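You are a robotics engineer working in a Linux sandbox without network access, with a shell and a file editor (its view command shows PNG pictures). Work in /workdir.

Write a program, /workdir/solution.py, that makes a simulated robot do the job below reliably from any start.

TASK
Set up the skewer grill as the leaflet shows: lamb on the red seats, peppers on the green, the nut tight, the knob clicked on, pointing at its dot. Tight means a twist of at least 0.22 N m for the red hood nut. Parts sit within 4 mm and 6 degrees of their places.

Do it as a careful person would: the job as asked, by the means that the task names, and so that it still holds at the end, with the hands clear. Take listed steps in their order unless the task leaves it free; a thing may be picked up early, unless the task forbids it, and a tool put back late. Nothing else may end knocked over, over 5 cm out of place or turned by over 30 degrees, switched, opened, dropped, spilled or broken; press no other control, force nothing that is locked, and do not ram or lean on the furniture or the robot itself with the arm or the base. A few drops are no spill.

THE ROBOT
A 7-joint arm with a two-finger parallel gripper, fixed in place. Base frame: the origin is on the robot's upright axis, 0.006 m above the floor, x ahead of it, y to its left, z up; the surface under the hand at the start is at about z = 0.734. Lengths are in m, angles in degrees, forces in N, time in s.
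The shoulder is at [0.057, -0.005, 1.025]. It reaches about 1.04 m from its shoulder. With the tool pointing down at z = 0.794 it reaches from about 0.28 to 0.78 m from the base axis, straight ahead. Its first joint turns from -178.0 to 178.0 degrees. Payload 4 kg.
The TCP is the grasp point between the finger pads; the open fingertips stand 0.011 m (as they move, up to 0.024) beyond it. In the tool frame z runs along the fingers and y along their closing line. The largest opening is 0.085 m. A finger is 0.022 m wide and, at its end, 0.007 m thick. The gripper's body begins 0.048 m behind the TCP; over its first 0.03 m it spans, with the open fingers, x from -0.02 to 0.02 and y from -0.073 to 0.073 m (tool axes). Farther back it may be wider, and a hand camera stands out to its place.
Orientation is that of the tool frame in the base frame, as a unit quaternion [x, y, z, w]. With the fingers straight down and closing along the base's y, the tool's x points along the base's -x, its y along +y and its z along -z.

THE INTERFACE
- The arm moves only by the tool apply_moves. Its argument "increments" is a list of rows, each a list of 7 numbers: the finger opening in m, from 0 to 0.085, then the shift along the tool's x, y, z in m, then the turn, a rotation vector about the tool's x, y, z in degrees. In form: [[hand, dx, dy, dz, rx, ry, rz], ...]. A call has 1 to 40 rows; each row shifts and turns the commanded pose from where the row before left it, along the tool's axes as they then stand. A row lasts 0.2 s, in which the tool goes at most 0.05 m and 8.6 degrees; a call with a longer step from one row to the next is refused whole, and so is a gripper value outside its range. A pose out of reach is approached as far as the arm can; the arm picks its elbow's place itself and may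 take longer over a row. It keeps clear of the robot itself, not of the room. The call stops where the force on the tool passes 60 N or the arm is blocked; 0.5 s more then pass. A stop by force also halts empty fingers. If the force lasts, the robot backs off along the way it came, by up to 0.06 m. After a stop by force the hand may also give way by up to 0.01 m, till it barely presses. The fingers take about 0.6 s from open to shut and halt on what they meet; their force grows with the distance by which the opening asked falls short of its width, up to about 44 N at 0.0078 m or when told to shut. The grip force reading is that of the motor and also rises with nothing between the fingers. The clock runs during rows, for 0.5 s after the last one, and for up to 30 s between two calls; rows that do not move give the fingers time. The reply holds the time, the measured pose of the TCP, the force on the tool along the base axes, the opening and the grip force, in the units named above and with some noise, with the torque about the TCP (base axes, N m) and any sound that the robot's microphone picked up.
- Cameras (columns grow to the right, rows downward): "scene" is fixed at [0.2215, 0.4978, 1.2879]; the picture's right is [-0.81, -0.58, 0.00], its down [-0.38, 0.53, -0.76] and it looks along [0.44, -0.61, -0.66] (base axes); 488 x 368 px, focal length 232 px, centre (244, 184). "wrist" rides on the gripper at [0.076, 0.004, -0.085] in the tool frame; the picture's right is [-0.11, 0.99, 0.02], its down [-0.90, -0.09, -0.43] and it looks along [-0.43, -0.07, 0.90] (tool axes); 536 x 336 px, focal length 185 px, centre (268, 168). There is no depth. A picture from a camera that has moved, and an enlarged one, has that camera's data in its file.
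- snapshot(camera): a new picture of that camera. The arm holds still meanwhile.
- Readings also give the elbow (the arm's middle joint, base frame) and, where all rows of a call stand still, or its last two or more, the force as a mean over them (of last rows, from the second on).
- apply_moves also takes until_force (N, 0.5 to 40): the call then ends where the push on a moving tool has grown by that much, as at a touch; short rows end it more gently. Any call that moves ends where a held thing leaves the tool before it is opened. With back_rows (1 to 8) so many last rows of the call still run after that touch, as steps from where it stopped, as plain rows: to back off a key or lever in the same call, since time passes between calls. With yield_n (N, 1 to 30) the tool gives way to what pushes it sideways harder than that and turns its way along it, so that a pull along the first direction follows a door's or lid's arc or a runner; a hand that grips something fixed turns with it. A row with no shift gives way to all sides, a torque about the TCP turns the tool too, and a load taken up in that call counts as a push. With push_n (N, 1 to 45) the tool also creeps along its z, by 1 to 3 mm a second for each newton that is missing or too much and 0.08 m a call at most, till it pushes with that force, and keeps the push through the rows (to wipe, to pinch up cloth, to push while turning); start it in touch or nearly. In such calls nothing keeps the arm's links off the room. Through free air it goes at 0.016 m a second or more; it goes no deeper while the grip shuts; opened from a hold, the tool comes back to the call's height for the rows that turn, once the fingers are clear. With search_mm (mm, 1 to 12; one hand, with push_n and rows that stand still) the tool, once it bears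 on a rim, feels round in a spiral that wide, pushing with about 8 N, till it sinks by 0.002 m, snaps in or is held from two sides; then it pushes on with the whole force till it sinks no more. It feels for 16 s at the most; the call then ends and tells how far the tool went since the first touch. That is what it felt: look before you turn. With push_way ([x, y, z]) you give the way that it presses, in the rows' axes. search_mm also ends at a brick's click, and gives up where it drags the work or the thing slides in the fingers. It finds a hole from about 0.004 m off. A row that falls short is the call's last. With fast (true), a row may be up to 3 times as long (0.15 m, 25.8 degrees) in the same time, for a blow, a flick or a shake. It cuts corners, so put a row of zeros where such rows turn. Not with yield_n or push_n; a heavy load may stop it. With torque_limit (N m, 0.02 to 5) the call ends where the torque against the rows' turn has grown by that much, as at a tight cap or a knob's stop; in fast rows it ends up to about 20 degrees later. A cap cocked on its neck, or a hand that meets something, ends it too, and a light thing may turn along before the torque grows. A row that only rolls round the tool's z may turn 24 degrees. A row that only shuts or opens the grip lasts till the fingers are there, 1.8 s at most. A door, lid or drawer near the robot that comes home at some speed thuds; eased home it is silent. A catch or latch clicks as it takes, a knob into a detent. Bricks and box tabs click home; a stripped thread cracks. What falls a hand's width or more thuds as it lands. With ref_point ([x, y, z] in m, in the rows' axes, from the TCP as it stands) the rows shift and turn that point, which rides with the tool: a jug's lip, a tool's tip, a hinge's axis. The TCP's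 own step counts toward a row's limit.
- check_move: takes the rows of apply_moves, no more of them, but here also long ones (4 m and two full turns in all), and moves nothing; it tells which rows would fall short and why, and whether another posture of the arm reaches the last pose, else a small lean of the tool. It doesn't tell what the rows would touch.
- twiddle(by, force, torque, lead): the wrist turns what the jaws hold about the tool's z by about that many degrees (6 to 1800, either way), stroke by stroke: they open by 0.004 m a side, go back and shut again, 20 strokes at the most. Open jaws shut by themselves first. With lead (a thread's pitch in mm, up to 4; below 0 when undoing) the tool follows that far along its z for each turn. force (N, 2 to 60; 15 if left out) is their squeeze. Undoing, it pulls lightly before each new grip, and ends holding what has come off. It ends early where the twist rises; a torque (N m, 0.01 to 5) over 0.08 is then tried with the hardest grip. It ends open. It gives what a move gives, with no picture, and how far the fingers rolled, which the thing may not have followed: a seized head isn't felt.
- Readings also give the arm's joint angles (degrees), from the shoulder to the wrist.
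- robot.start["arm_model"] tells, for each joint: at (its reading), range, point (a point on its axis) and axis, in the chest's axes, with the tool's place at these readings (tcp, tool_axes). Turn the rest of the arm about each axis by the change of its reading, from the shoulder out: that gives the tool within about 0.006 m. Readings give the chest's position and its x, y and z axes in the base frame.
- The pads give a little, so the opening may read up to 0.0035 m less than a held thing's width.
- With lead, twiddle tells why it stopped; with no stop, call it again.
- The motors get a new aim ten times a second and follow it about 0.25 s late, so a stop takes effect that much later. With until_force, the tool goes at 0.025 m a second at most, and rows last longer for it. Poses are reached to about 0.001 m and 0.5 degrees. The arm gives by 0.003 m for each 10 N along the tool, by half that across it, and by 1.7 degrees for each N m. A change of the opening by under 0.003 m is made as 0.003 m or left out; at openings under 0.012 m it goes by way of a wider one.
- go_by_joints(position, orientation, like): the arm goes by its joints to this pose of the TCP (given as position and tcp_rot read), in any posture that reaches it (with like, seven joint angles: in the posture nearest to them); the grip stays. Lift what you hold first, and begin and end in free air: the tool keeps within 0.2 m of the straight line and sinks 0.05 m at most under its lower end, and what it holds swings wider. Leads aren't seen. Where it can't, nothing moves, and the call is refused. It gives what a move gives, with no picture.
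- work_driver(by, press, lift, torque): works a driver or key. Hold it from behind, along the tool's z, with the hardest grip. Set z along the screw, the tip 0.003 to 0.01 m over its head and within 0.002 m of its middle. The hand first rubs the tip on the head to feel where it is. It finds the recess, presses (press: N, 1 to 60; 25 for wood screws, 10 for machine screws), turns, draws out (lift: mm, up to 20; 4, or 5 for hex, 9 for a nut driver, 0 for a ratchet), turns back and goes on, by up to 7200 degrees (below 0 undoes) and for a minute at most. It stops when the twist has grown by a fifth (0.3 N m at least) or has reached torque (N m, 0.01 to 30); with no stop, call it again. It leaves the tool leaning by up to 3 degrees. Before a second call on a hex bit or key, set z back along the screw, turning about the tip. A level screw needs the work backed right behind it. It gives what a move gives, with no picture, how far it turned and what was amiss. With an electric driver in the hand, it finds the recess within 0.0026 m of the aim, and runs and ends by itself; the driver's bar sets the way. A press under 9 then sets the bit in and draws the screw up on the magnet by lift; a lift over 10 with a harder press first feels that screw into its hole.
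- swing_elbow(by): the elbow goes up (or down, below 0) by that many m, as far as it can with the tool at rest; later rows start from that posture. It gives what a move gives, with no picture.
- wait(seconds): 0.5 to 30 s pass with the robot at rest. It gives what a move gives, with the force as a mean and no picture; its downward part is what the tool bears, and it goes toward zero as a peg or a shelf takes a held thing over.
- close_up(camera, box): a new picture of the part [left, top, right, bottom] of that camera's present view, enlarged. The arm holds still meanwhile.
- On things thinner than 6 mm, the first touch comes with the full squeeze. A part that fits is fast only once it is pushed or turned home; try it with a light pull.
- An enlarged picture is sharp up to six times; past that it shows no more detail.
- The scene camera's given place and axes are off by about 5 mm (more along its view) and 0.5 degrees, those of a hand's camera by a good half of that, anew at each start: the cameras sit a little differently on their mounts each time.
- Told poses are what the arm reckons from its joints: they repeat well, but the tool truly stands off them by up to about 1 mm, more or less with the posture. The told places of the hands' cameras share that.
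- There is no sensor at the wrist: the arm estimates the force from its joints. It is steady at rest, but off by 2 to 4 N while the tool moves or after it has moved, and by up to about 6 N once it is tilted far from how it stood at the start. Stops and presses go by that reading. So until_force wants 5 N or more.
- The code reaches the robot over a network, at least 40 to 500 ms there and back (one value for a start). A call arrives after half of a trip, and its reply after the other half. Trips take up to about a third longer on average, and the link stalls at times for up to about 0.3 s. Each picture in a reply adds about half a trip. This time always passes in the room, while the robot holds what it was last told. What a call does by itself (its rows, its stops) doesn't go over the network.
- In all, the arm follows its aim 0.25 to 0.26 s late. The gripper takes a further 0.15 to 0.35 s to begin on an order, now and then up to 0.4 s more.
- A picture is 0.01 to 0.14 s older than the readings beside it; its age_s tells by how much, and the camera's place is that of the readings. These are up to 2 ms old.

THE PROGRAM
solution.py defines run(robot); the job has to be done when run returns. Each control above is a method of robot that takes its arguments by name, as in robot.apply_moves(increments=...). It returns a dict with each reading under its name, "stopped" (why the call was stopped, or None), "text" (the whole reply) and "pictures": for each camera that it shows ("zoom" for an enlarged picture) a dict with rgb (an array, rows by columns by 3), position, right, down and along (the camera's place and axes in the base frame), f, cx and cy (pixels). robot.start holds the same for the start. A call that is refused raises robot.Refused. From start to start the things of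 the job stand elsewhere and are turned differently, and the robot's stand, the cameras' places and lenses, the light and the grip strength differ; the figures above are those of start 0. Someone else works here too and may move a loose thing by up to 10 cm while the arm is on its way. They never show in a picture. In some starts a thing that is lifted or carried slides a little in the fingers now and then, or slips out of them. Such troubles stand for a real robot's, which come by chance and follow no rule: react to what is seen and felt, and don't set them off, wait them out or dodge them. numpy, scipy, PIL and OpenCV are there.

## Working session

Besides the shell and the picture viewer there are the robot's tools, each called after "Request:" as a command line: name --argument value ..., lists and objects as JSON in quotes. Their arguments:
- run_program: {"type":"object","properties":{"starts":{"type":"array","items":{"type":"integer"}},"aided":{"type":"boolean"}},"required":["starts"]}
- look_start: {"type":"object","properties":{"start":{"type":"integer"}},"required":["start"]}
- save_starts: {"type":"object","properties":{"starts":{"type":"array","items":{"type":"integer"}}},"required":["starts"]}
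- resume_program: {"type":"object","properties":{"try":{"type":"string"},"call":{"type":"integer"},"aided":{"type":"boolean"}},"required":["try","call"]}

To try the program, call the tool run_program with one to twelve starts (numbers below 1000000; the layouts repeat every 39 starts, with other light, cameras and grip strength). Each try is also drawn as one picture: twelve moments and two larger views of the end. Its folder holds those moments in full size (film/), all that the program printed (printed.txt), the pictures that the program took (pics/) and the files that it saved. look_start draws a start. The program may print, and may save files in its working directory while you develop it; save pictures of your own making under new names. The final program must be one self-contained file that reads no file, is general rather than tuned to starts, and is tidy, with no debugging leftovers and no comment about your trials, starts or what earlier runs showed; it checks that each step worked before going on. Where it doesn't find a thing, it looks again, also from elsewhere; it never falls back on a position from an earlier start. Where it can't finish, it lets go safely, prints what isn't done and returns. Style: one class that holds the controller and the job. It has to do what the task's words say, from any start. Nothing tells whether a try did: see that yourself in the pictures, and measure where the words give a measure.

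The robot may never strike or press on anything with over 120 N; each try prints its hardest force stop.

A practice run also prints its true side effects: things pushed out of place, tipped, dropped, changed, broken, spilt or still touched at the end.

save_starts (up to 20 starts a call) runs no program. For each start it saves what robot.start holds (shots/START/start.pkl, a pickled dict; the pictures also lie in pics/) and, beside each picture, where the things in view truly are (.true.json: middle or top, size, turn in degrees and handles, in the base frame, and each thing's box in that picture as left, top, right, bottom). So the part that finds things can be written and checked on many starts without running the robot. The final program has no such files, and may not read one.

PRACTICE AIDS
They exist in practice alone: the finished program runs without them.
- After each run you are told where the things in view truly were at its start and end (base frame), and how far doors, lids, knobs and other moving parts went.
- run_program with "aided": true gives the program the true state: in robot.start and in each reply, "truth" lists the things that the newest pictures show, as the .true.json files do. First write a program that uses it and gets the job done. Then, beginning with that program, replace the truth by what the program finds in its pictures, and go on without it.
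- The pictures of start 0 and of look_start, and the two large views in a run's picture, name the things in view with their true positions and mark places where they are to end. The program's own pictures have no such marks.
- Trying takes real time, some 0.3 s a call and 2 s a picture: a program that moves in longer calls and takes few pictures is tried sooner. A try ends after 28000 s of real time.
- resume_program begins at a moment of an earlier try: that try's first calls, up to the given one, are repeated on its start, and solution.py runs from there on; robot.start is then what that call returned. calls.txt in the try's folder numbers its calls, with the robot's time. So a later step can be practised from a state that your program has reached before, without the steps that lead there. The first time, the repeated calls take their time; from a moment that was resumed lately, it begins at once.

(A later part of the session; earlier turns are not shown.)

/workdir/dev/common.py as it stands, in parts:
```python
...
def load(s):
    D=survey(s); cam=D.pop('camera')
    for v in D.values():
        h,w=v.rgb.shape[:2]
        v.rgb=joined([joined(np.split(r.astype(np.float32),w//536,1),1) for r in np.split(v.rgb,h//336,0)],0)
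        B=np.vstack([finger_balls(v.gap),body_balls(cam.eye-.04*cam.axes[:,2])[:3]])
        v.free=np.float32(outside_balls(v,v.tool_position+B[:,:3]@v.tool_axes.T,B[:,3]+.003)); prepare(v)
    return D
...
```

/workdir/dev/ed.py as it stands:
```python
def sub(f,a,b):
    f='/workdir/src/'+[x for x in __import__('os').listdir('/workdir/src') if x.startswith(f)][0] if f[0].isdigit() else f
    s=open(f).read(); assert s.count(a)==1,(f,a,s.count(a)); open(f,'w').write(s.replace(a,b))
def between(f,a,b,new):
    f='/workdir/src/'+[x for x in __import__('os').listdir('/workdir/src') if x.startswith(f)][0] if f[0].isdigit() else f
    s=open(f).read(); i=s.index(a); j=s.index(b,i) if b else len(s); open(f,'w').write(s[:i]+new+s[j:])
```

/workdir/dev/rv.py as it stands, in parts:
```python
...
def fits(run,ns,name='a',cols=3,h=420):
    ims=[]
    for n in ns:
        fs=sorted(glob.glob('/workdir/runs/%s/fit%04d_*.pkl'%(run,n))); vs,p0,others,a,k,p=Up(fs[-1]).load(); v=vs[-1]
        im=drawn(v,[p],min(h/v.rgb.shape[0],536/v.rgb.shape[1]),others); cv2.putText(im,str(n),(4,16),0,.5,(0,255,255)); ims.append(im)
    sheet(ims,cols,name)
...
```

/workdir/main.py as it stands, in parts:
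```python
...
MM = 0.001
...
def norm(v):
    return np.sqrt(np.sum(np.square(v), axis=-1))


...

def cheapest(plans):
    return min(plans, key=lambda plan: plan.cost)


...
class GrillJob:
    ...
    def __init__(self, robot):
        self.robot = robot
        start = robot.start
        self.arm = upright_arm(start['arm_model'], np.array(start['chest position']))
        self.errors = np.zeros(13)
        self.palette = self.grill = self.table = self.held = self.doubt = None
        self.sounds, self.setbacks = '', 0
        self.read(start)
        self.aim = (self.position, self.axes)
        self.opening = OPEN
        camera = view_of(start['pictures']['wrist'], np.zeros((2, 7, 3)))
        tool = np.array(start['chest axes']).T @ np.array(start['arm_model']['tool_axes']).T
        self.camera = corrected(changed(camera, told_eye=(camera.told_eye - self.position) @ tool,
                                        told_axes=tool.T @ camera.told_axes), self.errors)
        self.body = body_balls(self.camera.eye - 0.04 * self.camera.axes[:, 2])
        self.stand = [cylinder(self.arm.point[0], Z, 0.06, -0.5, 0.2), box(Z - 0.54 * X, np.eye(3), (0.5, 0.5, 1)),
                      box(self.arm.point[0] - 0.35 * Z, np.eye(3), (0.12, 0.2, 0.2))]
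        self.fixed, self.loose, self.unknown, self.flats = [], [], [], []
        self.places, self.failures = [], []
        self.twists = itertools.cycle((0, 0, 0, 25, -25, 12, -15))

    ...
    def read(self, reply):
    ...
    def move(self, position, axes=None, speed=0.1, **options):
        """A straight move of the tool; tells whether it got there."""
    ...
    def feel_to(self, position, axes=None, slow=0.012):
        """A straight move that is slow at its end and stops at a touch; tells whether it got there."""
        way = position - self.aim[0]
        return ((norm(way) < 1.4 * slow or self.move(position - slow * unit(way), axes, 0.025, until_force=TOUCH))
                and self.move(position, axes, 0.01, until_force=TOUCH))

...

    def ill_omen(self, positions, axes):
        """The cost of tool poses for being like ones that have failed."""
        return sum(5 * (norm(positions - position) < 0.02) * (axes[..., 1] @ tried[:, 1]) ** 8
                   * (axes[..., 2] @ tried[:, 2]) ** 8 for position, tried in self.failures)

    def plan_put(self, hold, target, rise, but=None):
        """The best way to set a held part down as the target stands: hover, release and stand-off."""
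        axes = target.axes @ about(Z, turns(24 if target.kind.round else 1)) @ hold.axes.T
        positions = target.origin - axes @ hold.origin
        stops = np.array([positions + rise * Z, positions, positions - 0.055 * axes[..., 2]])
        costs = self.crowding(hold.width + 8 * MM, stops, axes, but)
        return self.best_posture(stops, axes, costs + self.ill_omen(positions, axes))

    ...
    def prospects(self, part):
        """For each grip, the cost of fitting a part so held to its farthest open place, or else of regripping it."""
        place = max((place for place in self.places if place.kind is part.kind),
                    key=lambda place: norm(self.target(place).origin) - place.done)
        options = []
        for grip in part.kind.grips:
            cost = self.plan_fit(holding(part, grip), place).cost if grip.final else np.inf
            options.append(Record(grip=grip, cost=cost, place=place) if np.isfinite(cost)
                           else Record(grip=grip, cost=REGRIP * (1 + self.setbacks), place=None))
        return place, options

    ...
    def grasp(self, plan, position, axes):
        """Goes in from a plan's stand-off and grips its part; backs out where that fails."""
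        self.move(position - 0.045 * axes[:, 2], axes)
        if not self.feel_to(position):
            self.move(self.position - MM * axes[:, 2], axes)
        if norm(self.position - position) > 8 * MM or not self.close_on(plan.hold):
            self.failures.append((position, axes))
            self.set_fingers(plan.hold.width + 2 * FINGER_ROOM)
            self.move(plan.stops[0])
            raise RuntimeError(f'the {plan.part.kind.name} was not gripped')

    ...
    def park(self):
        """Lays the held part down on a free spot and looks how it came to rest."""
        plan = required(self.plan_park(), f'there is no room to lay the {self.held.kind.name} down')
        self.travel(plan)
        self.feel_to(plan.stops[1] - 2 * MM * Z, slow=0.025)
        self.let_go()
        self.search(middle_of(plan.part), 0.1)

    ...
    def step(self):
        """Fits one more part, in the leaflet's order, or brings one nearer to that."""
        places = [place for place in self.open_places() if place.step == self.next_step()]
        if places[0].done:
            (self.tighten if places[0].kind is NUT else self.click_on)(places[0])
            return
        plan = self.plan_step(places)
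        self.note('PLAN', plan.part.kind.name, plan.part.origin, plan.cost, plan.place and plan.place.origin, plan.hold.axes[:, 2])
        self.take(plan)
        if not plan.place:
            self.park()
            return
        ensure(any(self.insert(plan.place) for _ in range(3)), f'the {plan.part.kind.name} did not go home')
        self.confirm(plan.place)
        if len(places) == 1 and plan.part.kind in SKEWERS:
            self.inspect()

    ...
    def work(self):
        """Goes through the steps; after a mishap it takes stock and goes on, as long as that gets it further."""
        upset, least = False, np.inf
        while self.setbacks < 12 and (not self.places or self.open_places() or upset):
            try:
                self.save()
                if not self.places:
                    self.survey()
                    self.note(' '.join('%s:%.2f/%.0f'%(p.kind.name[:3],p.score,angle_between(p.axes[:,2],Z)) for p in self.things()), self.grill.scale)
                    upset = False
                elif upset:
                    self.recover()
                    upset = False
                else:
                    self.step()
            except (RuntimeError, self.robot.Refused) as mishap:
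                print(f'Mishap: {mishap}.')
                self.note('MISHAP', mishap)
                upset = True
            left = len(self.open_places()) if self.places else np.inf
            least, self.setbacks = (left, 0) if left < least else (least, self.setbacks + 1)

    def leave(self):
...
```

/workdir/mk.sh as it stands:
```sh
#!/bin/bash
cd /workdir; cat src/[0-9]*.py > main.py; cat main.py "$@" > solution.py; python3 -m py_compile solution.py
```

```bash
cd /workdir && cat src/60_survey.py src/30_shapes.py
```

```text
    def sight_grill(self, view):
        """The grill as one picture shows it, or None."""
        seen = refine([view], refine([view], self.grill, (), (6, 6, 10, 0, 0, 3)))
        if seen.score < 0.45:
            seen = refine([view], find_grill([view], self.grill.origin, 0.15, self.grill.scale))
        return seen if seen.score > 0.45 and trace(view, seen)[3].mean() > 0.35 else None

    def get_bearings(self):
        """Finds grill, leaflet and table in two pictures from high up, and gives these."""
        for bearing in (12, 40, -15, 25, 0):
            centre = 0.58 * direction(bearing) + TABLE_HEIGHT * Z
            self.grill, self.table, self.palette, self.fixed = None, None, None, []
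            self.unknown = [box(centre + 0.3 * X, np.eye(3), (0.6, 1.5, 0.26))]
            view = self.look(ring(centre, 0.6), 1.4, 0, 15, 0.6, 0)
            seen = refine([view], find_grill([view], centre, 0.4, 1.0))
            if seen.score < 0.45:
                continue
            scale = (view.eye[2] - TABLE_HEIGHT) / (view.eye[2] - seen.origin[2])
            self.grill = thing(GRILL, view.eye + scale * (seen.origin - view.eye), seen.axes, scale)
            views = [view, self.look(corners(self.grill.origin + (0.26, 0, 0.1), 0.42), 1.2, 0, 40, 0.6, 0)]
            self.fixed = [find_leaflet(views, self.grill.origin)]
            self.table = find_table(views, self.fixed[0])
            if self.fixed[0].score + self.table.score > 0.65:
                self.unknown = [self.table_top(), cylinder(self.grill.origin, Z, 0.11, 0, 0.22)]
                return views
        raise RuntimeError('the grill was not found')

    def table_top(self):
        """The room over the table that loose parts may take up."""
        return box(self.table.origin, self.table.axes, (0.47, 0.6, 0.17))

    def measure_grill(self, views):
        """Calibrates on the grill from these and further pictures; leaves out those from before it was moved."""
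        sightings = [(view, seen) for view in views if (seen := self.sight_grill(view))]
        for _ in range(3):
            for stance in ((0, 35, 0.3, 0), (-90, 32, 0.34, 90), (90, 32, 0.34, -90), (0, 15, 0.42, 160)):
                view = self.look(ring(middle_of(self.grill), 0.13), 0.5, *stance)
                if seen := self.sight_grill(view):
                    sightings.append((view, seen))
                    self.grill = changed(seen, origin=np.append(seen.origin[:2], self.grill.origin[2]))
            while len(sightings) >= 5:
                errors, grill = calibrate(sightings, self.grill)
                if all(edge_score([corrected(view, errors)], grill) > 0.7 * seen.score for view, seen in sightings):
                    self.errors, self.grill = errors, changed(grill, score=np.median([seen.score for _, seen in sightings]))
                    self.camera = corrected(self.camera, errors)
                    return corrected(sightings[-1][0], errors)
                del sightings[0]
        raise RuntimeError('the grill could not be measured')

    def pictures_of(self, points, grain, distance, stances=FROM_ALL_ROUND, roll=None):
        """Pictures from several sides, which differ a little from call to call."""
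        twist = next(self.twists)
        return [self.look(points, grain, azimuth + twist, lean, distance, roll) for azimuth, lean in stances]

    def pictures_of_table(self):
        views = []
        for side in (0.27, -0.27):
            points = in_room(self.table, np.column_stack(grid((-0.45, 0.05), side + np.array((-0.36, 0.36)), 0.05)))
            roll = azimuth_of(self.table.axes[:, 0]) - azimuth_of(points.mean(0))
            views += self.pictures_of(points, 0.8, 0.56, FROM_THE_FRONT, roll)
        return views

    def pictures_of_rack(self):
        return self.pictures_of(ring(in_room(self.fixed[1], (0.01, 0, 0.05)), 0.25), 0.65, 0.42)

    def pictures_of_grill(self):
        return self.pictures_of(corners(in_room(self.grill, 0.11 * Z), 0.17), 0.45, 0.36)

    def missing(self, kind):
        return kind.count - sum(part.kind is kind for part in self.things() + [self.held] * bool(self.held))

    def anything_missing(self):
        return any(self.missing(kind) > 0 for kind in PARTS)

    def remember(self, part, views):
        room = corners(middle_of(part), 0.04 + 1.5 * part.kind.size)
        self.loose.append(changed(part, views=[cropped(view, room) for view in best_views(views, room.mean(0))]))

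    def forget(self, part):
        self.loose = [other for other in self.loose if other is not part]

    def detect(self, views, centre, radius):
        """Takes stock of a disc of the table and of the grill there: forgets what is gone, finds what is missing."""
        for part in [part for part in self.loose if norm((middle_of(part) - centre)[:2]) < radius]:
            self.forget(part)
            seen = refine(best_views(views, middle_of(part)), part, self.things())
            if seen.score > max(0.9 * part.kind.sure, 0.8 * part.score) and self.missing(part.kind) > 0:
                self.remember(seen, views)
        levels = [(np.append(centre[:2], self.grill.origin[2]), radius + 0.04)]
        if self.places and norm((centre - self.grill.origin)[:2]) < radius + 0.14:
            levels.append((in_room(self.grill, (0.02, 0, 0.034)), 0.13))
            levels += [(part.origin + 0.012 * Z, 0.08) for part in self.fitted() if part.kind is HOOD]
        for level, kind in itertools.product(levels, PARTS):
            if self.missing(kind) > 0:
                known = self.things() + [changed(self.table, kind=BEFORE_THE_TABLE)]
                for part in find_parts(views, kind, self.grill.scale, *level, known, self.missing(kind)):
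                    self.remember(part, views)
                    self.note('found', kind.name, middle_of(part), part.score, round(angle_between(part.axes[:, 2], Z))) if self.places else 0

    def survey(self):
        """Finds the grill and all parts, and calibrates the camera on the way."""
        views = self.get_bearings() + self.pictures_of_table()
        view = self.measure_grill(views)
        views = [changed(corrected(view, self.errors), fields={}) for view in views]
        leaflet = find_leaflet(views[:2], self.grill.origin)
        self.table = find_table(views, leaflet)
        self.fixed = [leaflet, find_board(views, self.grill.origin, self.grill.scale)]
        self.search_table(views[2:])
        if self.anything_missing():
            self.search_table()
        self.flats = [part.origin for part in self.loose if part.kind in (CUP, HOOD) and part.axes[2, 2] > 0.998]
        colours = sample(view.colours, project(view, in_room(self.grill, GRILL.paint[:48, :3]))[0]).reshape(6, 8, -1)
        redness = colours[..., RED].mean(1) - colours[..., GREEN].mean(1)
        steps = ([(CUP, seat + 40 * Z) for seat in SEATS], [(GUARD, 40.5 * Z)],
                 [(LAMB if red > np.median(redness) else PEPPER, seat + 44 * Z) for seat, red in zip(SEATS, redness)],
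                 [(HOOD, 189.7 * Z)], [(NUT, 226.3 * Z)], [(KNOB, 127 * X + 31.5 * Z)])
        self.places = [Record(step=step, kind=kind, origin=origin * MM, done=False, fast=False)
                       for step, places in enumerate(steps) for kind, origin in places]

    def search(self, centre, radius):
        """Looks anew at a part of the table."""
        area = ring(np.append(centre[:2], self.grill.origin[2] + 0.04), radius + 0.06)
        self.unknown = [cylinder(area.mean(0), Z, radius + 0.06, -0.04, 0.12)]
        self.detect(self.pictures_of(area, 3 * radius, 0.27 + radius), centre, radius)
        self.unknown = []

    def search_table(self, views=None):
        """Looks at the whole table, and more closely at the rack, whose skewers hide what lies near it."""
        self.unknown = [self.table_top()]
        self.detect((views or self.pictures_of_table()) + self.pictures_of_rack(), in_room(self.table, -0.23 * X), 0.6)
        self.unknown = []

    def search_closely(self):
        """Looks at the table bit by bit, as long as something is missing."""
        for spot in in_room(self.table, np.column_stack(grid((-0.34, -0.1), (0.2, 0.44, -0.2, -0.44), 0))):
            if self.anything_missing():
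                self.search(spot, 0.17)

    def sits(self, place, views):
        """Whether pictures show a part in its place."""
        target, others = self.target(place), self.things(place)
        part, spread, lean = target, leeway(place.kind, 1) * (1, 1, 1, 0.5, 0.5, 1), 5
        if place.kind in SKEWERS:
            part, spread, lean = pivoted(target, 0.01, size=0.13), (0.5, 0.5, 0.7, 2, 2, 0), 6.5
        seen = refine(views, part, others, spread)
        off, tilt = norm(seen.origin - target.origin), angle_between(seen.axes[:, 2], Z)
        self.note('sits', place.kind.name, seen.score, (seen.origin - target.origin) / MM, tilt)
        return seen.score > 0.35 and off < 3.5 * MM and tilt < lean

    def pinned(self, place):
        """Whether a fitted part is fastened, or held in its place by a later one."""
        return place.done and (place.fast or any(
            other.done and other.step > place.step and (other.kind is HOOD or norm((other.origin - place.origin)[:2]) < MM)
            for other in self.places))

    def inspect(self):
        """Looks at the grill from all sides: where it stands, and which parts sit in their places."""
        views = self.pictures_of_grill()
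        grill, others = self.assembly()
        seen = refine(views, grill, others, (1.5, 1.5, 0, 0, 0, 1))
        if seen.score < 0.35:
            poses = [(axes, grill.scale * GRILL.middle) for axes in about(Z, np.arange(-40, 41, 5)) @ grill.axes]
            seen = best_of([seen] + [refine(views, rough, (), (4, 4, 0, 0, 0, 3)) for rough in
                                     by_edges(views, grill.kind, grill.scale, spread_over(grill.origin, 0.15, 0.1), poses, 5, 4)])
        self.note('inspect', seen.score, (seen.origin - grill.origin) / MM, rotation_vector(seen.axes @ grill.axes.T)[2])
        ensure(seen.score > 0.25, 'the grill was not found again')
        if norm(in_room(seen, 0.1 * np.eye(3)) - in_room(grill, 0.1 * np.eye(3))).max() > 1.5 * MM:
            self.grill = changed(self.grill, origin=seen.origin, axes=seen.axes)
        self.unknown = []
        step = self.next_step()
        for place in self.places:
            if place.step <= step and not self.pinned(place):
                place.done = self.sits(place, views)

    def look_over(self):
        """Makes sure once more of the fitted parts that the hood does not hide."""
        views = self.pictures_of_grill()
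        for place in self.places:
            if place.done and place.kind in (CUP, HOOD, NUT, KNOB):
                place.done = self.sits(place, views)

# ---------------------------------------------------------------- shapes and their outlines

def turned(profile, at=(0, 0, 0), drawn='creases'):
    """A piece turned about z. Its profile (radius, height; mm) runs with the material to its left.

    'drawn' tells which edges pictures show: all 'creases', the 'contour' alone, or None.
    """
    profile = np.array(profile) * MM
    along = unit(np.diff(profile, axis=0))
    radius, low, high = profile[:, 0].max(), profile[:, 1].min(), profile[:, 1].max()
    return Record(profile=profile, normals=along[:, ::-1] * [1, -1], at=np.array(at) * MM, drawn=drawn,
                  bounds=np.array([(-radius, -radius, low), (radius, radius, high)]))


def block(low, high, drawn='creases'):
    """A box-shaped piece between two corners (mm)."""
    half = np.subtract(high, low) * MM / 2
    return Record(profile=None, at=np.add(high, low) * MM / 2, drawn=drawn, bounds=np.array([-half, half]))


def stroke(start, end, outward, spacing):
    count = max(int(norm(end - start) / spacing + 0.5), 0)
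    points = start + np.outer((np.arange(count) + 0.5) / max(count, 1), end - start)
    return np.hstack([points, np.tile(np.append(unit(end - start), outward), (count, 1))])


def piece_edges(piece, eye, spacing):
    """Rows of point, tangent and outward normal along a piece's creases and silhouette."""
    rows = [np.zeros((0, 9))]
    if piece.profile is None:
        for i, (a, b) in itertools.product(range(3), itertools.product((-1, 1), repeat=2)):
            corner, along = np.roll([0, a, b], i), np.roll([1, 0, 0], i)
            rows.append(stroke(*np.array([corner - along, corner + along]) * piece.bounds[1], corner, spacing))
        return np.vstack(rows)
    for start, end, normal in zip(piece.profile, piece.profile[1:], piece.normals):
        across = normal[0] * norm(eye[:2])
        offset = normal @ start - normal[1] * eye[2]
        if abs(offset) < across:
            for side in (-1, 1):
                plane = np.array([direction(azimuth_of(eye) + side * np.degrees(np.arccos(offset / across))), Z])
                rows.append(stroke(start @ plane, end @ plane, normal @ plane, spacing))
    for (radius, height), before, after in zip(piece.profile[1:], piece.normals, piece.normals[1:]):
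        if before @ after < 0.9:
            out = direction(np.linspace(0, 360, max(int(6.3 * radius / spacing), 6), endpoint=False))
            lean = unit(before + after)
            rows.append(np.hstack([radius * out + height * Z, np.cross(Z, out), lean[0] * out + lean[1] * Z]))
    return np.vstack(rows)


def hidden_by(piece, points, eye, behind=0.0):
    """Whether a piece stands between the eye and points, or at most 'behind' them."""
    start, way = points - piece.at, unit(eye - points)
    steps = (piece.bounds[:, None] - start) / (way + 1e-12)
    enters, leaves = steps.min(0).max(1), steps.max(0).min(1)
    hidden = (enters < np.minimum(leaves, norm(eye - points))) & (leaves > -behind)
    if piece.profile is None or not hidden.any():
        return hidden
    start, way = start[hidden], way[hidden]
    first, span = piece.profile[:-1, None], np.diff(piece.profile, axis=0)[:, None]
    radial, axial = piece.normals.T[..., None]
    offset = dot(piece.normals[:, None], first) - axial * start[:, 2]
    a = radial ** 2 * dot(way[:, :2], way[:, :2]) - (axial * way[:, 2]) ** 2
    b = radial ** 2 * dot(way[:, :2], start[:, :2]) + offset * axial * way[:, 2]
    c = radial ** 2 * dot(start[:, :2], start[:, :2]) - offset ** 2
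    root = np.sqrt(np.maximum(b * b - a * c, 0))
    steps = np.array([-b - root, -b + root]) / (a + 1e-15)
    hits = start + steps[..., None] * way
    hits = np.stack([norm(hits[..., :2]), hits[..., 2]], -1) - first
    miss = norm(hits - span * np.clip(dot(hits, span) / dot(span, span), 0, 1)[..., None])
    hidden[hidden] = np.any((miss < 1e-6) & (steps > -behind), (0, 1))
    return hidden


def outline(shape, eye, spacing):
    """Points and tangents of a shape's edges that are seen from an eye in its own frame."""
    def lifted(edges):
        return edges[:, :3] + 0.2 * MM * edges[:, 6:]

    rows = []
    for piece in shape:
        if piece.drawn:
            edges = piece_edges(piece, eye - piece.at, spacing) + np.append(piece.at, np.zeros(6))
            rows.append(edges[~hidden_by(piece, lifted(edges), eye, 1.0)] if piece.drawn == 'contour' else edges)
    rows = np.vstack(rows)
    for piece in shape:
        rows = rows[~hidden_by(piece, lifted(rows), eye)]
    return rows[:, :3], rows[:, 3:6]
```

```bash
cd /workdir && ./lg -a 896 1300 027_start116 | cut -c1-200 | head -70; ./tx 027_start116 908 915 | cut -c1-420; ls runs/027_start116 | head -80 | tr '\n' ' '; cat dev/rv.py
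```

```text
== 027_start116 2042/1713 refused 0
#901 sits nut 0.76 [1.3 -0.3 0.3] 3.01
#901 PLAN knob [0.606 0.468 0.745] -3.12 [0.127 0. 0.032] [-0.53 0. -0.848]
#909 pregrasp 0.7 0.74 [-0.117 -0.092 0.26]
call 912 apply_moves {'stopped': 'touch'} F [-1.0, 1.8, -1.8]
#915 MISHAP the knob was not gripped
#940 inspect 0.55 [-0.197 -0.706 -0.] -0.03
#940 sits knob 0.09 [-1.9 0. -0.5] 1.37
#964 PLAN knob [0.606 0.467 0.746] 1.07 [0.127 0. 0.032] [-0.407 0. -0.914]
#970 pregrasp 0.7 0.69 [-0.066 -0.005 -0.361]
call 973 apply_moves {'stopped': 'touch'} F [0.3, -0.1, -1.0]
#976 MISHAP the knob was not gripped
#1000 inspect 0.58 [-0.477 -0.694 -0.] -0.1
#1000 sits knob 0.03 [-0.889 -0.32 0.225] 0.99
#1025 PLAN knob [0.606 0.468 0.746] 4.0 [0.127 0. 0.032] [-0.669 0. -0.743]
#1032 pregrasp 0.69 0.72 [0.022 0.066 -0.512]
call 1035 apply_moves {'stopped': 'touch'} F [0.3, 1.1, -0.7]
#1038 MISHAP the knob was not gripped
#1063 inspect 0.58 [-0.526 -0.815 -0.] -0.14
#1063 sits knob 0.05 [-0.681 -0.409 -0.61] 0.67
#1087 PLAN knob [0.606 0.467 0.746] 7.99 [0.127 0. 0.032] [-0.407 0. -0.914]
#1093 pregrasp 0.72 0.73 [0.06 0.004 -0.186]
call 1096 apply_moves {'stopped': 'touch'} F [0.0, -0.2, -0.9]
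#1099 MISHAP the knob was not gripped
#1123 inspect 0.57 [-0.416 -0.931 -0.] -0.29
#1123 sits knob 0.1 [-1.9 -0.5 -0.] 2.31
#1147 PLAN knob [0.606 0.468 0.745] 11.64 [0.127 0. 0.032] [-0.669 0. -0.743]
#1154 pregrasp 0.71 0.74 [-0.039 -0.003 0.071]
call 1157 apply_moves {'stopped': 'touch'} F [-1.9, 1.5, 0.7]
#1160 MISHAP the knob was not gripped
#1185 inspect 0.57 [-0.379 -0.773 -0.] -0.07
...
#1215 pregrasp 0.73 0.73 [0.02 0.038 -0.346]
call 1218 apply_moves {'stopped': 'touch'} F [-1.4, -0.2, 0.1]
#1221 MISHAP the knob was not gripped
#1245 inspect 0.54 [-0.536 -0.868 -0.] -0.18
#1245 sits knob 0.1 [-2.1 0.5 0.5] 1.83
#1293 sits cup 0.6 [0.416 0.204 0.433] 0.4
#1293 sits cup 0.61 [0.336 0.476 0.298] 0.21
#1293 sits cup 0.61 [0.24 0.807 0.633] 0.91
#1293 sits cup 0.6 [1.1 -1.6 0.2] 0.42
#1293 sits cup 0.59 [-0.4 -1.3 0.8] 1.03
#1293 sits cup 0.68 [-0.7 -1.8 -0.3] 0.58
#1293 sits hood 0.69 [-0.408 -0.937 -0.622] 0.05
#1293 sits nut 0.71 [0.142 -0.715 -0.241] 0.26
#1295 END ['knob'] cpu 212 mem 721
910 mv {(1, [0.0435, 0.0005, 0.0011, 0.0197, 0.8965, -0.5726, 1.0768])} time_s: 1308.0 position: [0.6137, 0.4354, 0.8101] force: [-0.2, 2.2, -0.9] torque: [-0.36, -0.15, 0.14] gap: 0.0432 force: 0.0 
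911 mv {(7, [0.0435, 0.0, 0.0, 0.0047, 0.0, 0.0, 0.0]), 'until_force': 6} time_s: 1310.0 position: [0.6086, 0.4531, 0.7808] force: [-0.7, 0.1, -2.8] torque: [0.25, -0.24, 0.26] gap: 0.0432 force: 0.0 
912 mv {(6, [0.0435, -0.0, 0.0, 0.002, 0.0, 0.0, 0.0]), 'until_force': 6} time_s: 1311.6 position: [0.6091, 0.4547, 0.7798] force: [-1.0, 1.8, -1.8] torque: [0.16, -0.25, 0.25] gap: 0.0432 force: 0.1 stopped in row 5: the force on the tool changed by as much as was asked; the commanded pose now lies on the row's line, as far along as the tool got 
913 mv {(1, [0.0435, -0.0, 0.0, -0.001, 0.2513, 0.0856, -0.1716])} time_s: 1312.3 position: [0.609, 0.4535, 0.78] force: [-1.5, 1.4, -1.6] torque: [0.04, -0.34, 0.19] gap: 0.0432 force: 0.1 
914 mv {(1, [0.0435, 0.0, 0.0, 0.0, 0.0, 0.0, 0.0])} time_s: 1313.1 position: [0.609, 0.4537, 0.78] force: [-1.3, 1.7, -1.3] torque: [-0.01, -0.31, 0.21] gap: 0.0432 force: 0.0 
915 mv {(3, [0.0435, 0.0, -0.0003, -0.018, 0.0, 0.0, 0.0])} time_s: 1314.3 position: [0.617, 0.4253, 0.8246] force: [-0.1, 2.9, -2.3] torque: [-0.23, -0.16, 0.21] gap: 0.0432 force: 0.1 
calls.txt film film.png fit0006_0.pkl fit0012_0.pkl fit0012_1.pkl fit0012_2.pkl fit0012_3.pkl fit0012_4.pkl fit0012_5.pkl fit0049_0.pkl fit0049_1.pkl fit0053_0.pkl fit0053_1.pkl fit0057_0.pkl fit0057_1.pkl fit0061_0.pkl fit0061_1.pkl fit0065_0.pkl fit0065_1.pkl fit0089_0.pkl fit0089_1.pkl fit0089_2.pkl fit0089_3.pkl fit0089_4.pkl fit0089_5.pkl fit0096_0.pkl fit0096_1.pkl fit0109_0.pkl fit0117_0.pkl fit0124_0.pkl fit0124_1.pkl fit0137_0.pkl fit0145_0.pkl fit0152_0.pkl fit0152_1.pkl fit0163_0.pkl fit0171_0.pkl fit0177_0.pkl fit0177_1.pkl fit0190_0.pkl fit0198_0.pkl fit0205_0.pkl fit0205_1.pkl fit0217_0.pkl fit0225_0.pkl fit0232_0.pkl fit0232_1.pkl fit0245_0.pkl fit0253_0.pkl fit0260_0.pkl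 fit0260_1.pkl fit0275_0.pkl fit0287_0.pkl fit0294_0.pkl fit0294_1.pkl fit0311_0.pkl fit0324_0.pkl fit0330_0.pkl fit0330_1.pkl fit0349_0.pkl fit0362_0.pkl fit0369_0.pkl fit0369_1.pkl fit0390_0.pkl fit0403_0.pkl fit0409_0.pkl fit0409_1.pkl fit0429_0.pkl fit0442_0.pkl fit0448_0.pkl fit0448_1.pkl fit0472_0.pkl fit0472_1.pkl fit0472_2.pkl fit0472_3.pkl fit0472_4.pkl fit0472_5.pkl fit0496_0.pkl fit0500_0.pkl # helpers to look at the views/states of a run
import sys; sys.path.insert(0,'/workdir')
exec(open('/workdir/main.py').read()); exec(open('/workdir/dev/trace.py').read())
import glob
def states(run): return sorted(glob.glob('/workdir/runs/%s/state*.pkl'%run))
def job(run,i=0):
    f=states(run)[i] if isinstance(i,int) else '/workdir/runs/%s/state%s.pkl'%(run,i)
    j=GrillJob.__new__(GrillJob); vars(j).update(Up(f).load()); j.note=print; vars(j).setdefault('stand',[cylinder(j.arm.point[0], Z, 0.06, -0.5, 0.2), box(Z - 0.54 * X, np.eye(3), (0.5, 0.5, 1)),box(j.arm.point[0] - 0.35 * Z, np.eye(3), (0.12, 0.2, 0.2))]); j.twists=itertools.cycle((0,35,-35)); return j
def views(run,j=None,n=None):
    vs=[read_view(f) for f in sorted(glob.glob('/workdir/runs/%s/view*.pkl'%run))[:n]]
    return [corrected(v,j.errors) for v in vs] if j else vs
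def drawn(v,parts,z=1,others=()):
    im=np.uint8(np.clip(v.rgb,0,255))[...,::-1]; im=cv2.resize(im,None,fx=z,fy=z,interpolation=cv2.INTER_AREA if z<1 else cv2.INTER_CUBIC).copy()
    for part in parts:
        _,u,_,seen=trace(v,part,[o for o in others if o is not part])
        for x,y in np.rint((u[seen]+.5)*z-.5).astype(int):
            if 0<=x<im.shape[1] and 0<=y<im.shape[0]: im[y,x]=(255,255,0)
    return im
def sheet(ims,cols,name):
    h=max(i.shape[0] for i in ims); w=max(i.shape[1] for i in ims); rows=-(-len(ims)//cols); S=np.zeros((rows*h,cols*w,3),np.uint8)
    for k,i in enumerate(ims): S[k//cols*h:k//cols*h+i.shape[0],k%cols*w:k%cols*w+i.shape[1]]=i
    cv2.imwrite('/workdir/v/%s.png'%name,S)
def save(j,f): Pk(open(f,'wb')).dump({k:v for k,v in vars(j).items() if k not in('robot','twists','note')})
def redetect(run):
    j=job(run,int(states(run)[0].endswith('0000.pkl'))); j.places=[]; vs=views(run,j,7); j.loose=[]; t=time.time(); j.detect(vs[1:],in_room(j.table,(-0.23,0,0)),0.6)
    print(run,'%.0fs'%(time.time()-t),' '.join('%s:%.2f/%.0f'%(p.kind.name[:3],p.score,angle_between(p.axes[:,2],Z)) for p in j.loose)); return j,vs
def fits(run,ns,name='a',cols=3,h=420):
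    ims=[]
    for n in ns:
        fs=sorted(glob.glob('/workdir/runs/%s/fit%04d_*.pkl'%(run,n))); vs,p0,others,a,k,p=Up(fs[-1]).load(); v=vs[-1]
        im=drawn(v,[p],min(h/v.rgb.shape[0],536/v.rgb.shape[1]),others); cv2.putText(im,str(n),(4,16),0,.5,(0,255,255)); ims.append(im)
    sheet(ims,cols,name)
def relative(part,position,axes): return carried(part,-position@axes,axes.T)
```

```bash
cd /workdir && cat > /tmp/a.py <<'E'
exec(open('dev/rv.py').read())
fits('027_start116',[909,970,1032,1093,1154,1215],'a',3,360)
E
python /tmp/a.py; ls shots | tr '\n' ' '; python - <<'E'
import json,glob
f=sorted(glob.glob('/workdir/shots/38/**/*.true.json',recursive=True))
print(f)
d=json.load(open(f[0]))
print(type(d))
for t in (d if isinstance(d,list) else d.get('things',d)):
    print(str(t)[:230])
E
```

```text
0 1 10 11 12 13 14 15 16 17 18 19 2 20 21 22 23 24 25 26 27 28 29 3 30 31 32 33 34 35 36 37 38 39 4 5 6 7 8 9 ['/workdir/shots/38/pics/000_scene.true.json', '/workdir/shots/38/pics/000_wrist.true.json']
<class 'dict'>
{'name': 'skewer grill', 'centre': [0.47, 0.253, 0.858], 'size': [0.193, 0.244, 0.225], 'yaw': -88.0, 'tilt': 0, 'foot_top_z': [0.745, 0.97], 'box': [133, 183, 204, 239]}
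{'name': 'drip cup', 'centre': [0.296, 0.549, 0.771], 'size': [0.045, 0.045, 0.031], 'yaw': -18.0, 'tilt': 0, 'foot_top_z': [0.755, 0.786], 'box': [246, 241, 260, 256]}
{'name': 'drip cup', 'centre': [0.364, 0.486, 0.771], 'size': [0.045, 0.045, 0.031], 'yaw': 24.0, 'tilt': 0, 'foot_top_z': [0.755, 0.786], 'box': [219, 237, 232, 251]}
{'name': 'drip cup', 'centre': [0.358, 0.393, 0.771], 'size': [0.045, 0.045, 0.031], 'yaw': 28.0, 'tilt': 0, 'foot_top_z': [0.755, 0.786], 'box': [207, 215, 220, 228]}
{'name': 'drip cup', 'centre': [0.405, 0.594, 0.771], 'size': [0.045, 0.045, 0.031], 'yaw': 156.0, 'tilt': 0, 'foot_top_z': [0.755, 0.786], 'box': [226, 273, 240, 289]}
{'name': 'drip cup', 'centre': [0.437, 0.505, 0.771], 'size': [0.045, 0.045, 0.031], 'yaw': 12.0, 'tilt': 0, 'foot_top_z': [0.755, 0.786], 'box': [203, 255, 217, 270]}
{'name': 'drip cup', 'centre': [0.45, 0.44, 0.771], 'size': [0.045, 0.045, 0.031], 'yaw': 117.0, 'tilt': 0, 'foot_top_z': [0.755, 0.786], 'box': [190, 240, 204, 255]}
{'name': 'lamb skewer', 'centre': [0.68, 0.128, 0.761], 'size': [0.034, 0.034, 0.148], 'yaw': -168.0, 'tilt': 92, 'foot_top_z': [0.735, 0.787], 'box': [94, 201, 115, 228]}
{'name': 'pepper skewer', 'centre': [0.644, 0.001, 0.829], 'size': [0.034, 0.034, 0.148], 'yaw': -65.0, 'tilt': 2, 'foot_top_z': [0.754, 0.904], 'box': [76, 163, 102, 183]}
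{'name': 'lamb skewer', 'centre': [0.607, 0.083, 0.829], 'size': [0.034, 0.034, 0.148], 'yaw': -47.0, 'tilt': 4, 'foot_top_z': [0.754, 0.904], 'box': [94, 175, 118, 193]}
{'name': 'pepper skewer', 'centre': [0.743, -0.052, 0.762], 'size': [0.034, 0.034, 0.148], 'yaw': -172.0, 'tilt': 90, 'foot_top_z': [0.739, 0.784], 'box': [67, 174, 82, 199]}
{'name': 'lamb skewer', 'centre': [0.548, 0.015, 0.77], 'size': [0.034, 0.034, 0.148], 'yaw': -145.0, 'tilt': 88, 'foot_top_z': [0.748, 0.792], 'box': [113, 168, 143, 180]}
{'name': 'pepper skewer', 'centre': [0.719, -0.091, 0.77], 'size': [0.034, 0.034, 0.148], 'yaw': 12.0, 'tilt': 78, 'foot_top_z': [0.733, 0.808], 'box': [71, 168, 83, 187]}
{'name': 'heater guard', 'centre': [0.485, 0.597, 0.819], 'size': [0.051, 0.051, 0.128], 'yaw': -125.0, 'tilt': 0, 'foot_top_z': [0.755, 0.884], 'box': [194, 288, 220, 311]}
{'name': 'grill hood', 'centre': [0.498, -0.138, 0.77], 'size': [0.173, 0.173, 0.03], 'yaw': -75.0, 'tilt': 0, 'foot_top_z': [0.755, 0.785], 'box': [107, 131, 148, 163]}
{'name': 'red hood nut', 'centre': [0.623, 0.533, 0.756], 'size': [0.033, 0.033, 0.022], 'yaw': -63.0, 'tilt': 0, 'foot_top_z': [0.745, 0.767], 'box': [155, 302, 168, 316]}
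```

View /workdir/v/a.png

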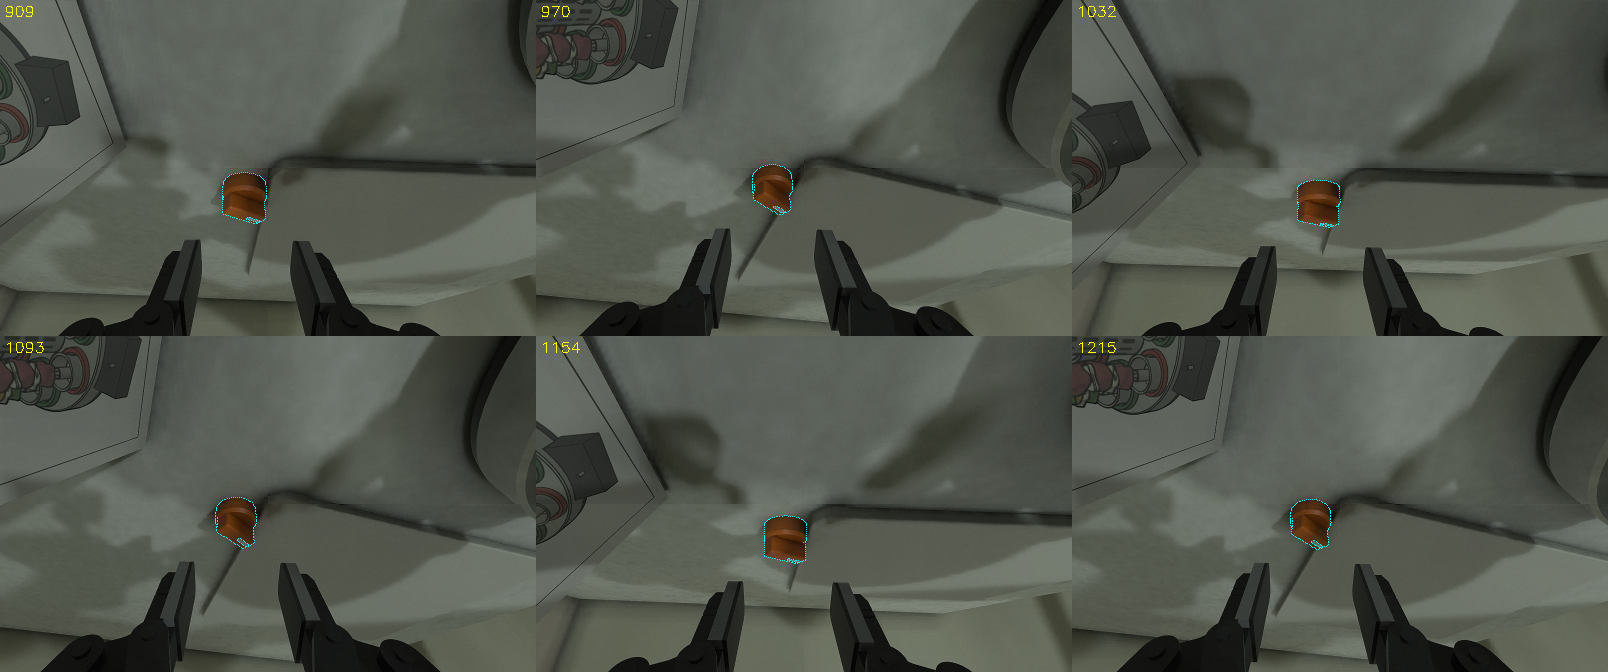

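```bash
cd /workdir && ./lg -a 250 270 027_start5 | cut -c1-200; ./tx 027_start5 258 263 | cut -c1-330; ./lg -a 89 104 027_start42 | cut -c1-200 | tail -5; ./tx 027_start42 97 102 | cut -c1-330; ./lg -a 868 885 027_start5 | cut -c1-200; ./lg -a 535 560 027_start116 | cut -c1-200; ./lg -a 740 900 027_start45 | cut -c1-200 | head -20
```

```text
== 027_start5 2039/1827 refused 0
#251 sits cup 0.82 [-0.312 0.359 -0.147] 0.45
#251 PLAN guard [0.661 0.547 0.75] -9.99 [0. 0. 0.041] [-0.788 0. -0.616]
#258 pregrasp 0.74 0.76 [0.176 0.125 -0.642]
call 260 apply_moves {'stopped': 'touch'} F [2.9, 1.6, -5.0]
#263 MISHAP the guard was not gripped
259 mv {(2, [0.0607, 0.0002, 0.0001, 0.0103, 0.0063, 0.0155, -0.0081])} time_s: 484.1 position: [0.6177, 0.5481, 0.8809] force: [1.3, 0.2, -6.6] torque: [0.09, -0.62, -0.08] gap: 0.0612 force: 0.2 
260 mv {(7, [0.0607, -0.0, -0.0, 0.0047, 0.0, 0.0, 0.0]), 'until_force': 6} time_s: 485.8 position: [0.626, 0.5479, 0.8742] force: [2.9, 1.6, -5.0] torque: [0.15, -0.34, -0.17] gap: 0.0612 force: 0.1 stopped in row 4: the force on the tool changed by as much as was asked; the commanded pose now lies on the row's line, as far alo
261 mv {(1, [0.0607, 0.0, 0.0, -0.001, 0.2392, -0.0104, 0.0877])} time_s: 486.9 position: [0.625, 0.5483, 0.8753] force: [3.8, 0.7, -2.7] torque: [0.34, 0.11, 0.08] gap: 0.0612 force: 0.0 
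262 mv {(1, [0.0607, 0.0, 0.0, 0.0, 0.0, 0.0, 0.0])} time_s: 487.9 position: [0.6251, 0.5482, 0.8751] force: [3.8, 0.6, -2.6] torque: [0.36, 0.13, 0.09] gap: 0.0612 force: 0.0 
263 mv {(2, [0.0607, -0.0002, -0.0001, -0.0151, 0.0, 0.0, 0.0])} time_s: 489.3 position: [0.6014, 0.5491, 0.8942] force: [3.5, 1.3, -4.8] torque: [0.14, -0.26, -0.34] gap: 0.0612 force: 0.1 
== 027_start42 1983/1633 refused 0
#89 gri:0.75/0 lea:0.54/31 boa:0.55/0 lam:0.66/103 lam:0.65/1 lam:0.61/2 pep:0.72/90 pep:0.72/93 pep:0.71/2 hoo:0.61/1 gua:0.71/0 nut:0.80/4 kno:0.70/1 cup:0.65/1 cup:0.63/1 cup:0.63/1 cup:0.61/1 cup:
#89 PLAN cup [0.462 0.301 0.758] -10.5 [-0.055 -0.032 0.04] [-0.309 0. -0.951]
#96 pregrasp 0.66 0.75 [-0.082 -0.222 0.321]
#102 MISHAP the cup was not gripped
97 mv {(1, [0.0595, 0.0001, -0.0001, 0.0197, -0.2582, -0.1227, 0.0829])} time_s: 197.5 position: [0.4766, 0.2925, 0.8338] force: [-2.0, -0.3, -0.4] torque: [0.14, -0.39, -0.06] gap: 0.0592 force: 0.0 
98 mv {(7, [0.0595, 0.0, -0.0, 0.0047, 0.0, 0.0, 0.0]), 'until_force': 6} time_s: 199.7 position: [0.4677, 0.2974, 0.8018] force: [0.0, -1.2, 0.5] torque: [0.23, -0.22, 0.11] gap: 0.0592 force: 0.0 
99 mv {(7, [0.0595, 0.0, 0.0, 0.0017, 0.0, 0.0, 0.0]), 'until_force': 6} time_s: 202.0 position: [0.4643, 0.2996, 0.7906] force: [-1.0, -1.1, 0.1] torque: [0.2, -0.33, 0.18] gap: 0.0592 force: 0.1 
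100 mv {(1, [0.0, 0.0, 0.0, 0.0, 0.0, 0.0, 0.0])} time_s: 203.8 position: [0.4645, 0.2995, 0.7909] force: [-1.1, -1.1, 0.2] torque: [0.19, -0.35, 0.18] gap: 0.0 force: 40.4 
101 mv {(1, [0.0595, 0.0, 0.0, 0.0, 0.0, 0.0, 0.0])} time_s: 205.6 position: [0.4645, 0.2995, 0.7909] force: [-1.1, -1.1, 0.2] torque: [0.18, -0.33, 0.18] gap: 0.0595 force: 0.0 
102 mv {(4, [0.0595, -0.0, 0.0, -0.0162, 0.0, 0.0, 0.0])} time_s: 207.2 position: [0.4821, 0.2885, 0.853] force: [-0.9, -1.9, -1.0] torque: [0.34, -0.09, -0.19] gap: 0.0595 force: 0.0 
== 027_start5 2039/1827 refused 0
#870 sits nut 0.82 [-1.2 1.1 0.5] 0.72
#870 PLAN knob [0.544 0.44 0.761] -2.32 [0.127 0. 0.032] [-0.342 0. -0.94]
#876 pregrasp 0.73 0.75 [0.136 0.003 -0.433]
#883 hold 0.82 [1.1 -0.2 -0.1] [-0.9 3.2 -0.2]
#883 MISHAP the knob cannot be fitted as it is held
== 027_start116 2042/1713 refused 0
#535 sits pepper 0.72 [0.473 -0.217 0.61] 1.1
#535 PLAN pepper [0.733 0.022 0.762] -5.98 [0.055 0.032 0.044] [-0.743 0. -0.669]
#541 pregrasp 0.68 0.7 [-0.068 -0.072 0.435]
#549 hold 0.76 [-0.144 0.119 0.862] [-0. -0. 0.]
#555 hold 0.72 [-0.174 -0.156 0.097] [0. -0. -0.]
#559 point 0.2 [-13.4 -7.6 0.6]
#559 MISHAP the's point is out of sight
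REFUSED 560 go_by_joints it found no way there; nothing moved [51. 24. 0. 130. 42. -17. -53.]
REFUSED 561 go_by_joints it found no way there; nothing moved [51. 24. 0. 130. 42. -17. -53.]
== 027_start45 1923/1357 refused 0
#748 sits nut 0.68 [-0.087 0.551 0.765] 0.21
#748 PLAN knob [0.514 0.444 0.749] -2.47 [0.127 0. 0.032] [-0.407 0. -0.914]
#753 pregrasp 0.6 0.55 [-0.188 -0.172 0.707]
#760 hold 0.76 [-0.6 -0.4 1.] [1.6 0.7 1.5]
#765 hold 0.71 [-0.595 0.116 0.444] [-0.8 -2. -0.2]
#767 grill 0.32 439 [1.7 0.3 0.]
call 770 apply_moves {'stopped': 'touch'} F [0.8, 2.3, 0.7]
#770 height 9.68
call 771 apply_moves {'stopped': 'stopped in row 6: it sank and bears again, or is held from two sides; the commanded pose is now the measured one', 'the tool went since the first touch': [-0.0016, -0
call 772 apply_moves {'stopped': 'touch'} F [0.7, 1.7, 1.9]
#772 searched 0.66
#776 sits knob 0.74 [0.04 -0.26 0.077] 2.42
#788 pointer 0.67 [-0.3 0.5 1.3] -0.7
call 799 apply_moves {'heard': 'snap'} F [-3.4, -6.4, 43.7]
#827 sits cup 0.45 [0.926 -0.675 -0.046] 0.74
#827 sits cup 0.49 [-0.624 -0.331 -0.237] 1.16
#827 sits cup 0.56 [0.387 0.623 0.063] 0.53
#827 sits cup 0.55 [1. -0.2 1.1] 0.47
#827 sits cup 0.55 [0.079 -0.953 0.723] 0.97
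```

```bash
cd /workdir && cat > /tmp/e.py <<'E'
exec(open('dev/ed.py').read())
between('65','    def ill_omen','    def plan_put','''    def ill_omen(self, positions, axes):
        """The cost of tool poses for being like ones that have failed there, or for reaching as low."""
        costs = 0
        for position, tried in self.failures:
            likeness = ((axes[..., 1] @ tried[:, 1]) * (axes[..., 2] @ tried[:, 2])) ** 8
            as_low = fingertip_height(positions, axes) < fingertip_height(position, tried) + 4 * MM
            costs = costs + (norm(positions - position) < 0.025) * (5 * likeness + 4 * as_low)
        return costs

''')
sub('65','REGRIP * (1 + self.setbacks)','REGRIP * (1 + self.regrips)')
sub('50',"self.sounds, self.setbacks = '', 0","self.sounds, self.setbacks, self.regrips = '', 0, 0")
sub('50','def cheapest(plans):','''def fingertip_height(position, axes):
    return position[..., 2] + 0.02 * axes[..., 2, 2] - 0.011 * np.abs(axes[..., 2, 0])


def cheapest(plans):''')
sub('70','''        if not plan.place:
            self.park()''','''        if not plan.place:
            self.regrips += 1
            self.park()''')
sub('70','''            least, self.setbacks = (left, 0) if left < least else (least, self.setbacks + 1)
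''','''            self.setbacks += 1
            if left < least:
                least, self.setbacks, self.regrips = left, 0, 0
''')
sub('70','''        if not self.feel_to(position):
            self.move(self.position - MM * axes[:, 2], axes)
        if norm''','''        for _ in range(2):  # the force reading may jump without a touch
            if norm(self.position - position) > 8 * MM and not self.feel_to(position):
                self.move(self.position - MM * axes[:, 2], axes)
        if norm''')
E
python /tmp/e.py && ./mk.sh && cat dev/go.py dev/trace.py dv.sh | head -120; ls runs/027_start116/state* | tail -15
```

```text
def run(robot):
    j,L=start_job(robot,STATE)
    try: j.run()
    except BaseException: traceback.print_exc(file=L)
    j.save(); j.note('END',[p.kind.name for p in j.open_places()],'cpu %.0f'%time.process_time(),'mem',__import__('resource').getrusage(0).ru_maxrss//1024)
    try:
        if j.places and not j.open_places():
            for az in (-90,0,90): j.look(corners(in_room(j.grill,.11*Z),.19),.45,az,62,.38)
    except BaseException: traceback.print_exc(file=L)
    L.close()

# ---- development tail: logging, pictures and state
import pickle,time,traceback,os
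np.set_printoptions(precision=3,suppress=True,linewidth=220,legacy='1.25')
def crop(v,parts,p,size=.1,px=200,others=()):
    z=px/(size*pixels_per_metre(v,p)); u=project(v,p)[0]; M=np.array([[z,0,px/2-z*u[0]],[0,z,px/2-z*u[1]]])
    im=cv2.warpAffine(np.float32(v.rgb),M,(px,px),flags=cv2.INTER_CUBIC); im=np.uint8(np.clip(im*min(2.5,235/(np.percentile(im,98)+1)),0,255))[...,::-1].copy()
    for part in parts:
        _,u,_,seen=trace(v,part,[o for o in others if o is not part])
        for x,y in np.rint(u[seen]*z+M[:,2]).astype(int):
            if 0<=x<px and 0<=y<px: im[y,x]=(255,255,0)
    return im
KINDS={k.name:k for k in (GRILL,TABLE,LEAFLET,BOARD,CUP,GUARD,HOOD,LAMB,PEPPER,NUT,KNOB)}
class Pk(pickle.Pickler):
    def persistent_id(s,o):
        if type(o) is Record:
            if KINDS.get(getattr(o,'name',0)) is o: return ('kind',o.name)
            if hasattr(o,'file'): return ('view',o.file,o.eye,o.axes,o.middle,o.free.shape)
def read_view(f):
    v=pickle.load(open(f,'rb')); v.rgb=cv2.imdecode(v.rgb,1); v.free=cv2.imdecode(v.free,0); v.file=f; return changed(v,edges=edge_field(v.rgb,.9),colours=classify(v.rgb,v.palette),fields={})
class Up(pickle.Unpickler):
    def __init__(s,f): super().__init__(open(f,'rb')); s.dir=os.path.dirname(f); s.c={}
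    def persistent_load(s,i):
        if i[0]=='kind': return KINDS[i[1]]
        f=os.path.join(s.dir,i[1])
        if f not in s.c: s.c[f]=read_view(f)
        v=changed(s.c[f],eye=i[2],axes=i[3])
        if len(i)>4 and i[5]!=v.free.shape:
            x,y=np.rint(v.middle-i[4]).astype(int); h,w=i[5]
            v=changed(v,middle=i[4],fields={},**{n:getattr(v,n)[y:y+h,x:x+w].copy() for n in('rgb','edges','colours','free')})
        return v
class Spy:
    def __init__(s,robot,L): s.r=robot; s.n=0; s.L=L; s.start=robot.start; s.Refused=robot.Refused; s.T=open('texts.txt','w')
    def __getattr__(s,name):
        def f(**kw):
            s.n+=1
            try: r=getattr(s.r,name)(**kw)
            except s.Refused as e: s.n-=1; print('   REFUSED',s.n,name,e,kw.get('like') and np.round(kw['like']),file=s.L,flush=True); raise
            extra={k:v for k,v in r.items() if k not in('time_s','position','tcp_rot','force','torque','finger_gap','finger_force','joint angles','elbow','chest position','chest axes','text','pictures','truth') and v is not None and 'mean' not in k and 'allow' not in k and not k.startswith('stopped ')}
            if 'as much as was asked' in str(extra.get('stopped')): extra['stopped']='touch'
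            if name!='close_up':
                print('#',s.n,name,{k:(v if k!='increments' else (len(v),np.round(v[0],4).tolist())) for k,v in kw.items() if k not in('like','orientation')},'\n',r['text'],file=s.T,flush=True)
                if extra: print('   call',s.n,name,extra,'F',r.get('force'),file=s.L,flush=True)
            return r
        return f
def start_job(robot,state=None):
    L=open('log.txt','w'); t0=time.time(); spy=Spy(robot,L); J=GrillJob; G=globals(); last={}
    def note(s,*a): print('%.0f/%.0f #%d'%(time.time()-t0,s.reply['time_s'],spy.n),*[round(x,2) if isinstance(x,float) else x.round(1) if isinstance(x,np.ndarray) and np.abs(x).max()>1 else x for x in a],file=L,flush=True)
    def save(s): Pk(open('state%04d.pkl'%spy.n,'wb')).dump({k:v for k,v in vars(s).items() if k not in('robot','twists')}); s.note('state saved')
    J.note=note; J.save=save; shoot=J.shoot; ref=refine
    def shoot2(s,*a):
        v=shoot(s,*a); f='view%04d.pkl'%spy.n
        w=Record(**{k:x for k,x in vars(v).items() if k not in('tones','edges','fields','colours')}); w.palette=s.palette
        w.rgb=cv2.imencode('.png',np.uint8(np.clip(v.rgb+.5,0,255)))[1]; w.free=cv2.imencode('.png',np.uint8(v.free))[1]
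        pickle.dump(w,open(f,'wb')); v.file=f; last['v']=v; last['i']=0; return v
    def refine2(views,part,others=(),*a,**k):
        p=ref(views,part,others,*a,**k)
        if views and views[-1] is last.get('v') and last['i']<6:
            Pk(open('fit%04d_%d.pkl'%(spy.n,last['i']),'wb')).dump((views,changed(part,views=0),[changed(o,views=0) for o in others],a,k,changed(p,views=0))); last['i']+=1
        return p
    confirm=J.confirm
    def confirm2(s,place):
        if place.kind in SKEWERS and s.held: s.hand_view(); s.note('after')
        return confirm(s,place)
    J.confirm=confirm2
    J.shoot=shoot2; G['refine']=refine2
    if state:
        j=J.__new__(J); vars(j).update(Up(state).load()); j.robot=spy; j.twists=itertools.cycle((0,0,35,-35,-20)); spy.n=int(state[-8:-4])
        for p in j.places:
            vars(p).setdefault('fast',False)
        vars(j).setdefault('failures',[]); vars(j).setdefault('doubt',None); vars(j).setdefault('sounds',''); j.setbacks=0; j.arm.limits[1,0]=-6
    else: j=J(spy)
    return j,L
#!/bin/bash
# ./dv.sh tail.py [state]
cd /workdir; if [ -n "$2" ]; then echo "STATE='/workdir/$2'" > dev/_s.py; else echo "STATE=None" > dev/_s.py; fi; ./mk.sh dev/trace.py dev/_s.py $1
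runs/027_start116/state0745.pkl
runs/027_start116/state0771.pkl
runs/027_start116/state0901.pkl
runs/027_start116/state0915.pkl
runs/027_start116/state0964.pkl
runs/027_start116/state0976.pkl
runs/027_start116/state1025.pkl
runs/027_start116/state1038.pkl
runs/027_start116/state1087.pkl
runs/027_start116/state1099.pkl
runs/027_start116/state1147.pkl
runs/027_start116/state1160.pkl
runs/027_start116/state1209.pkl
runs/027_start116/state1221.pkl
runs/027_start116/state1295.pkl
```

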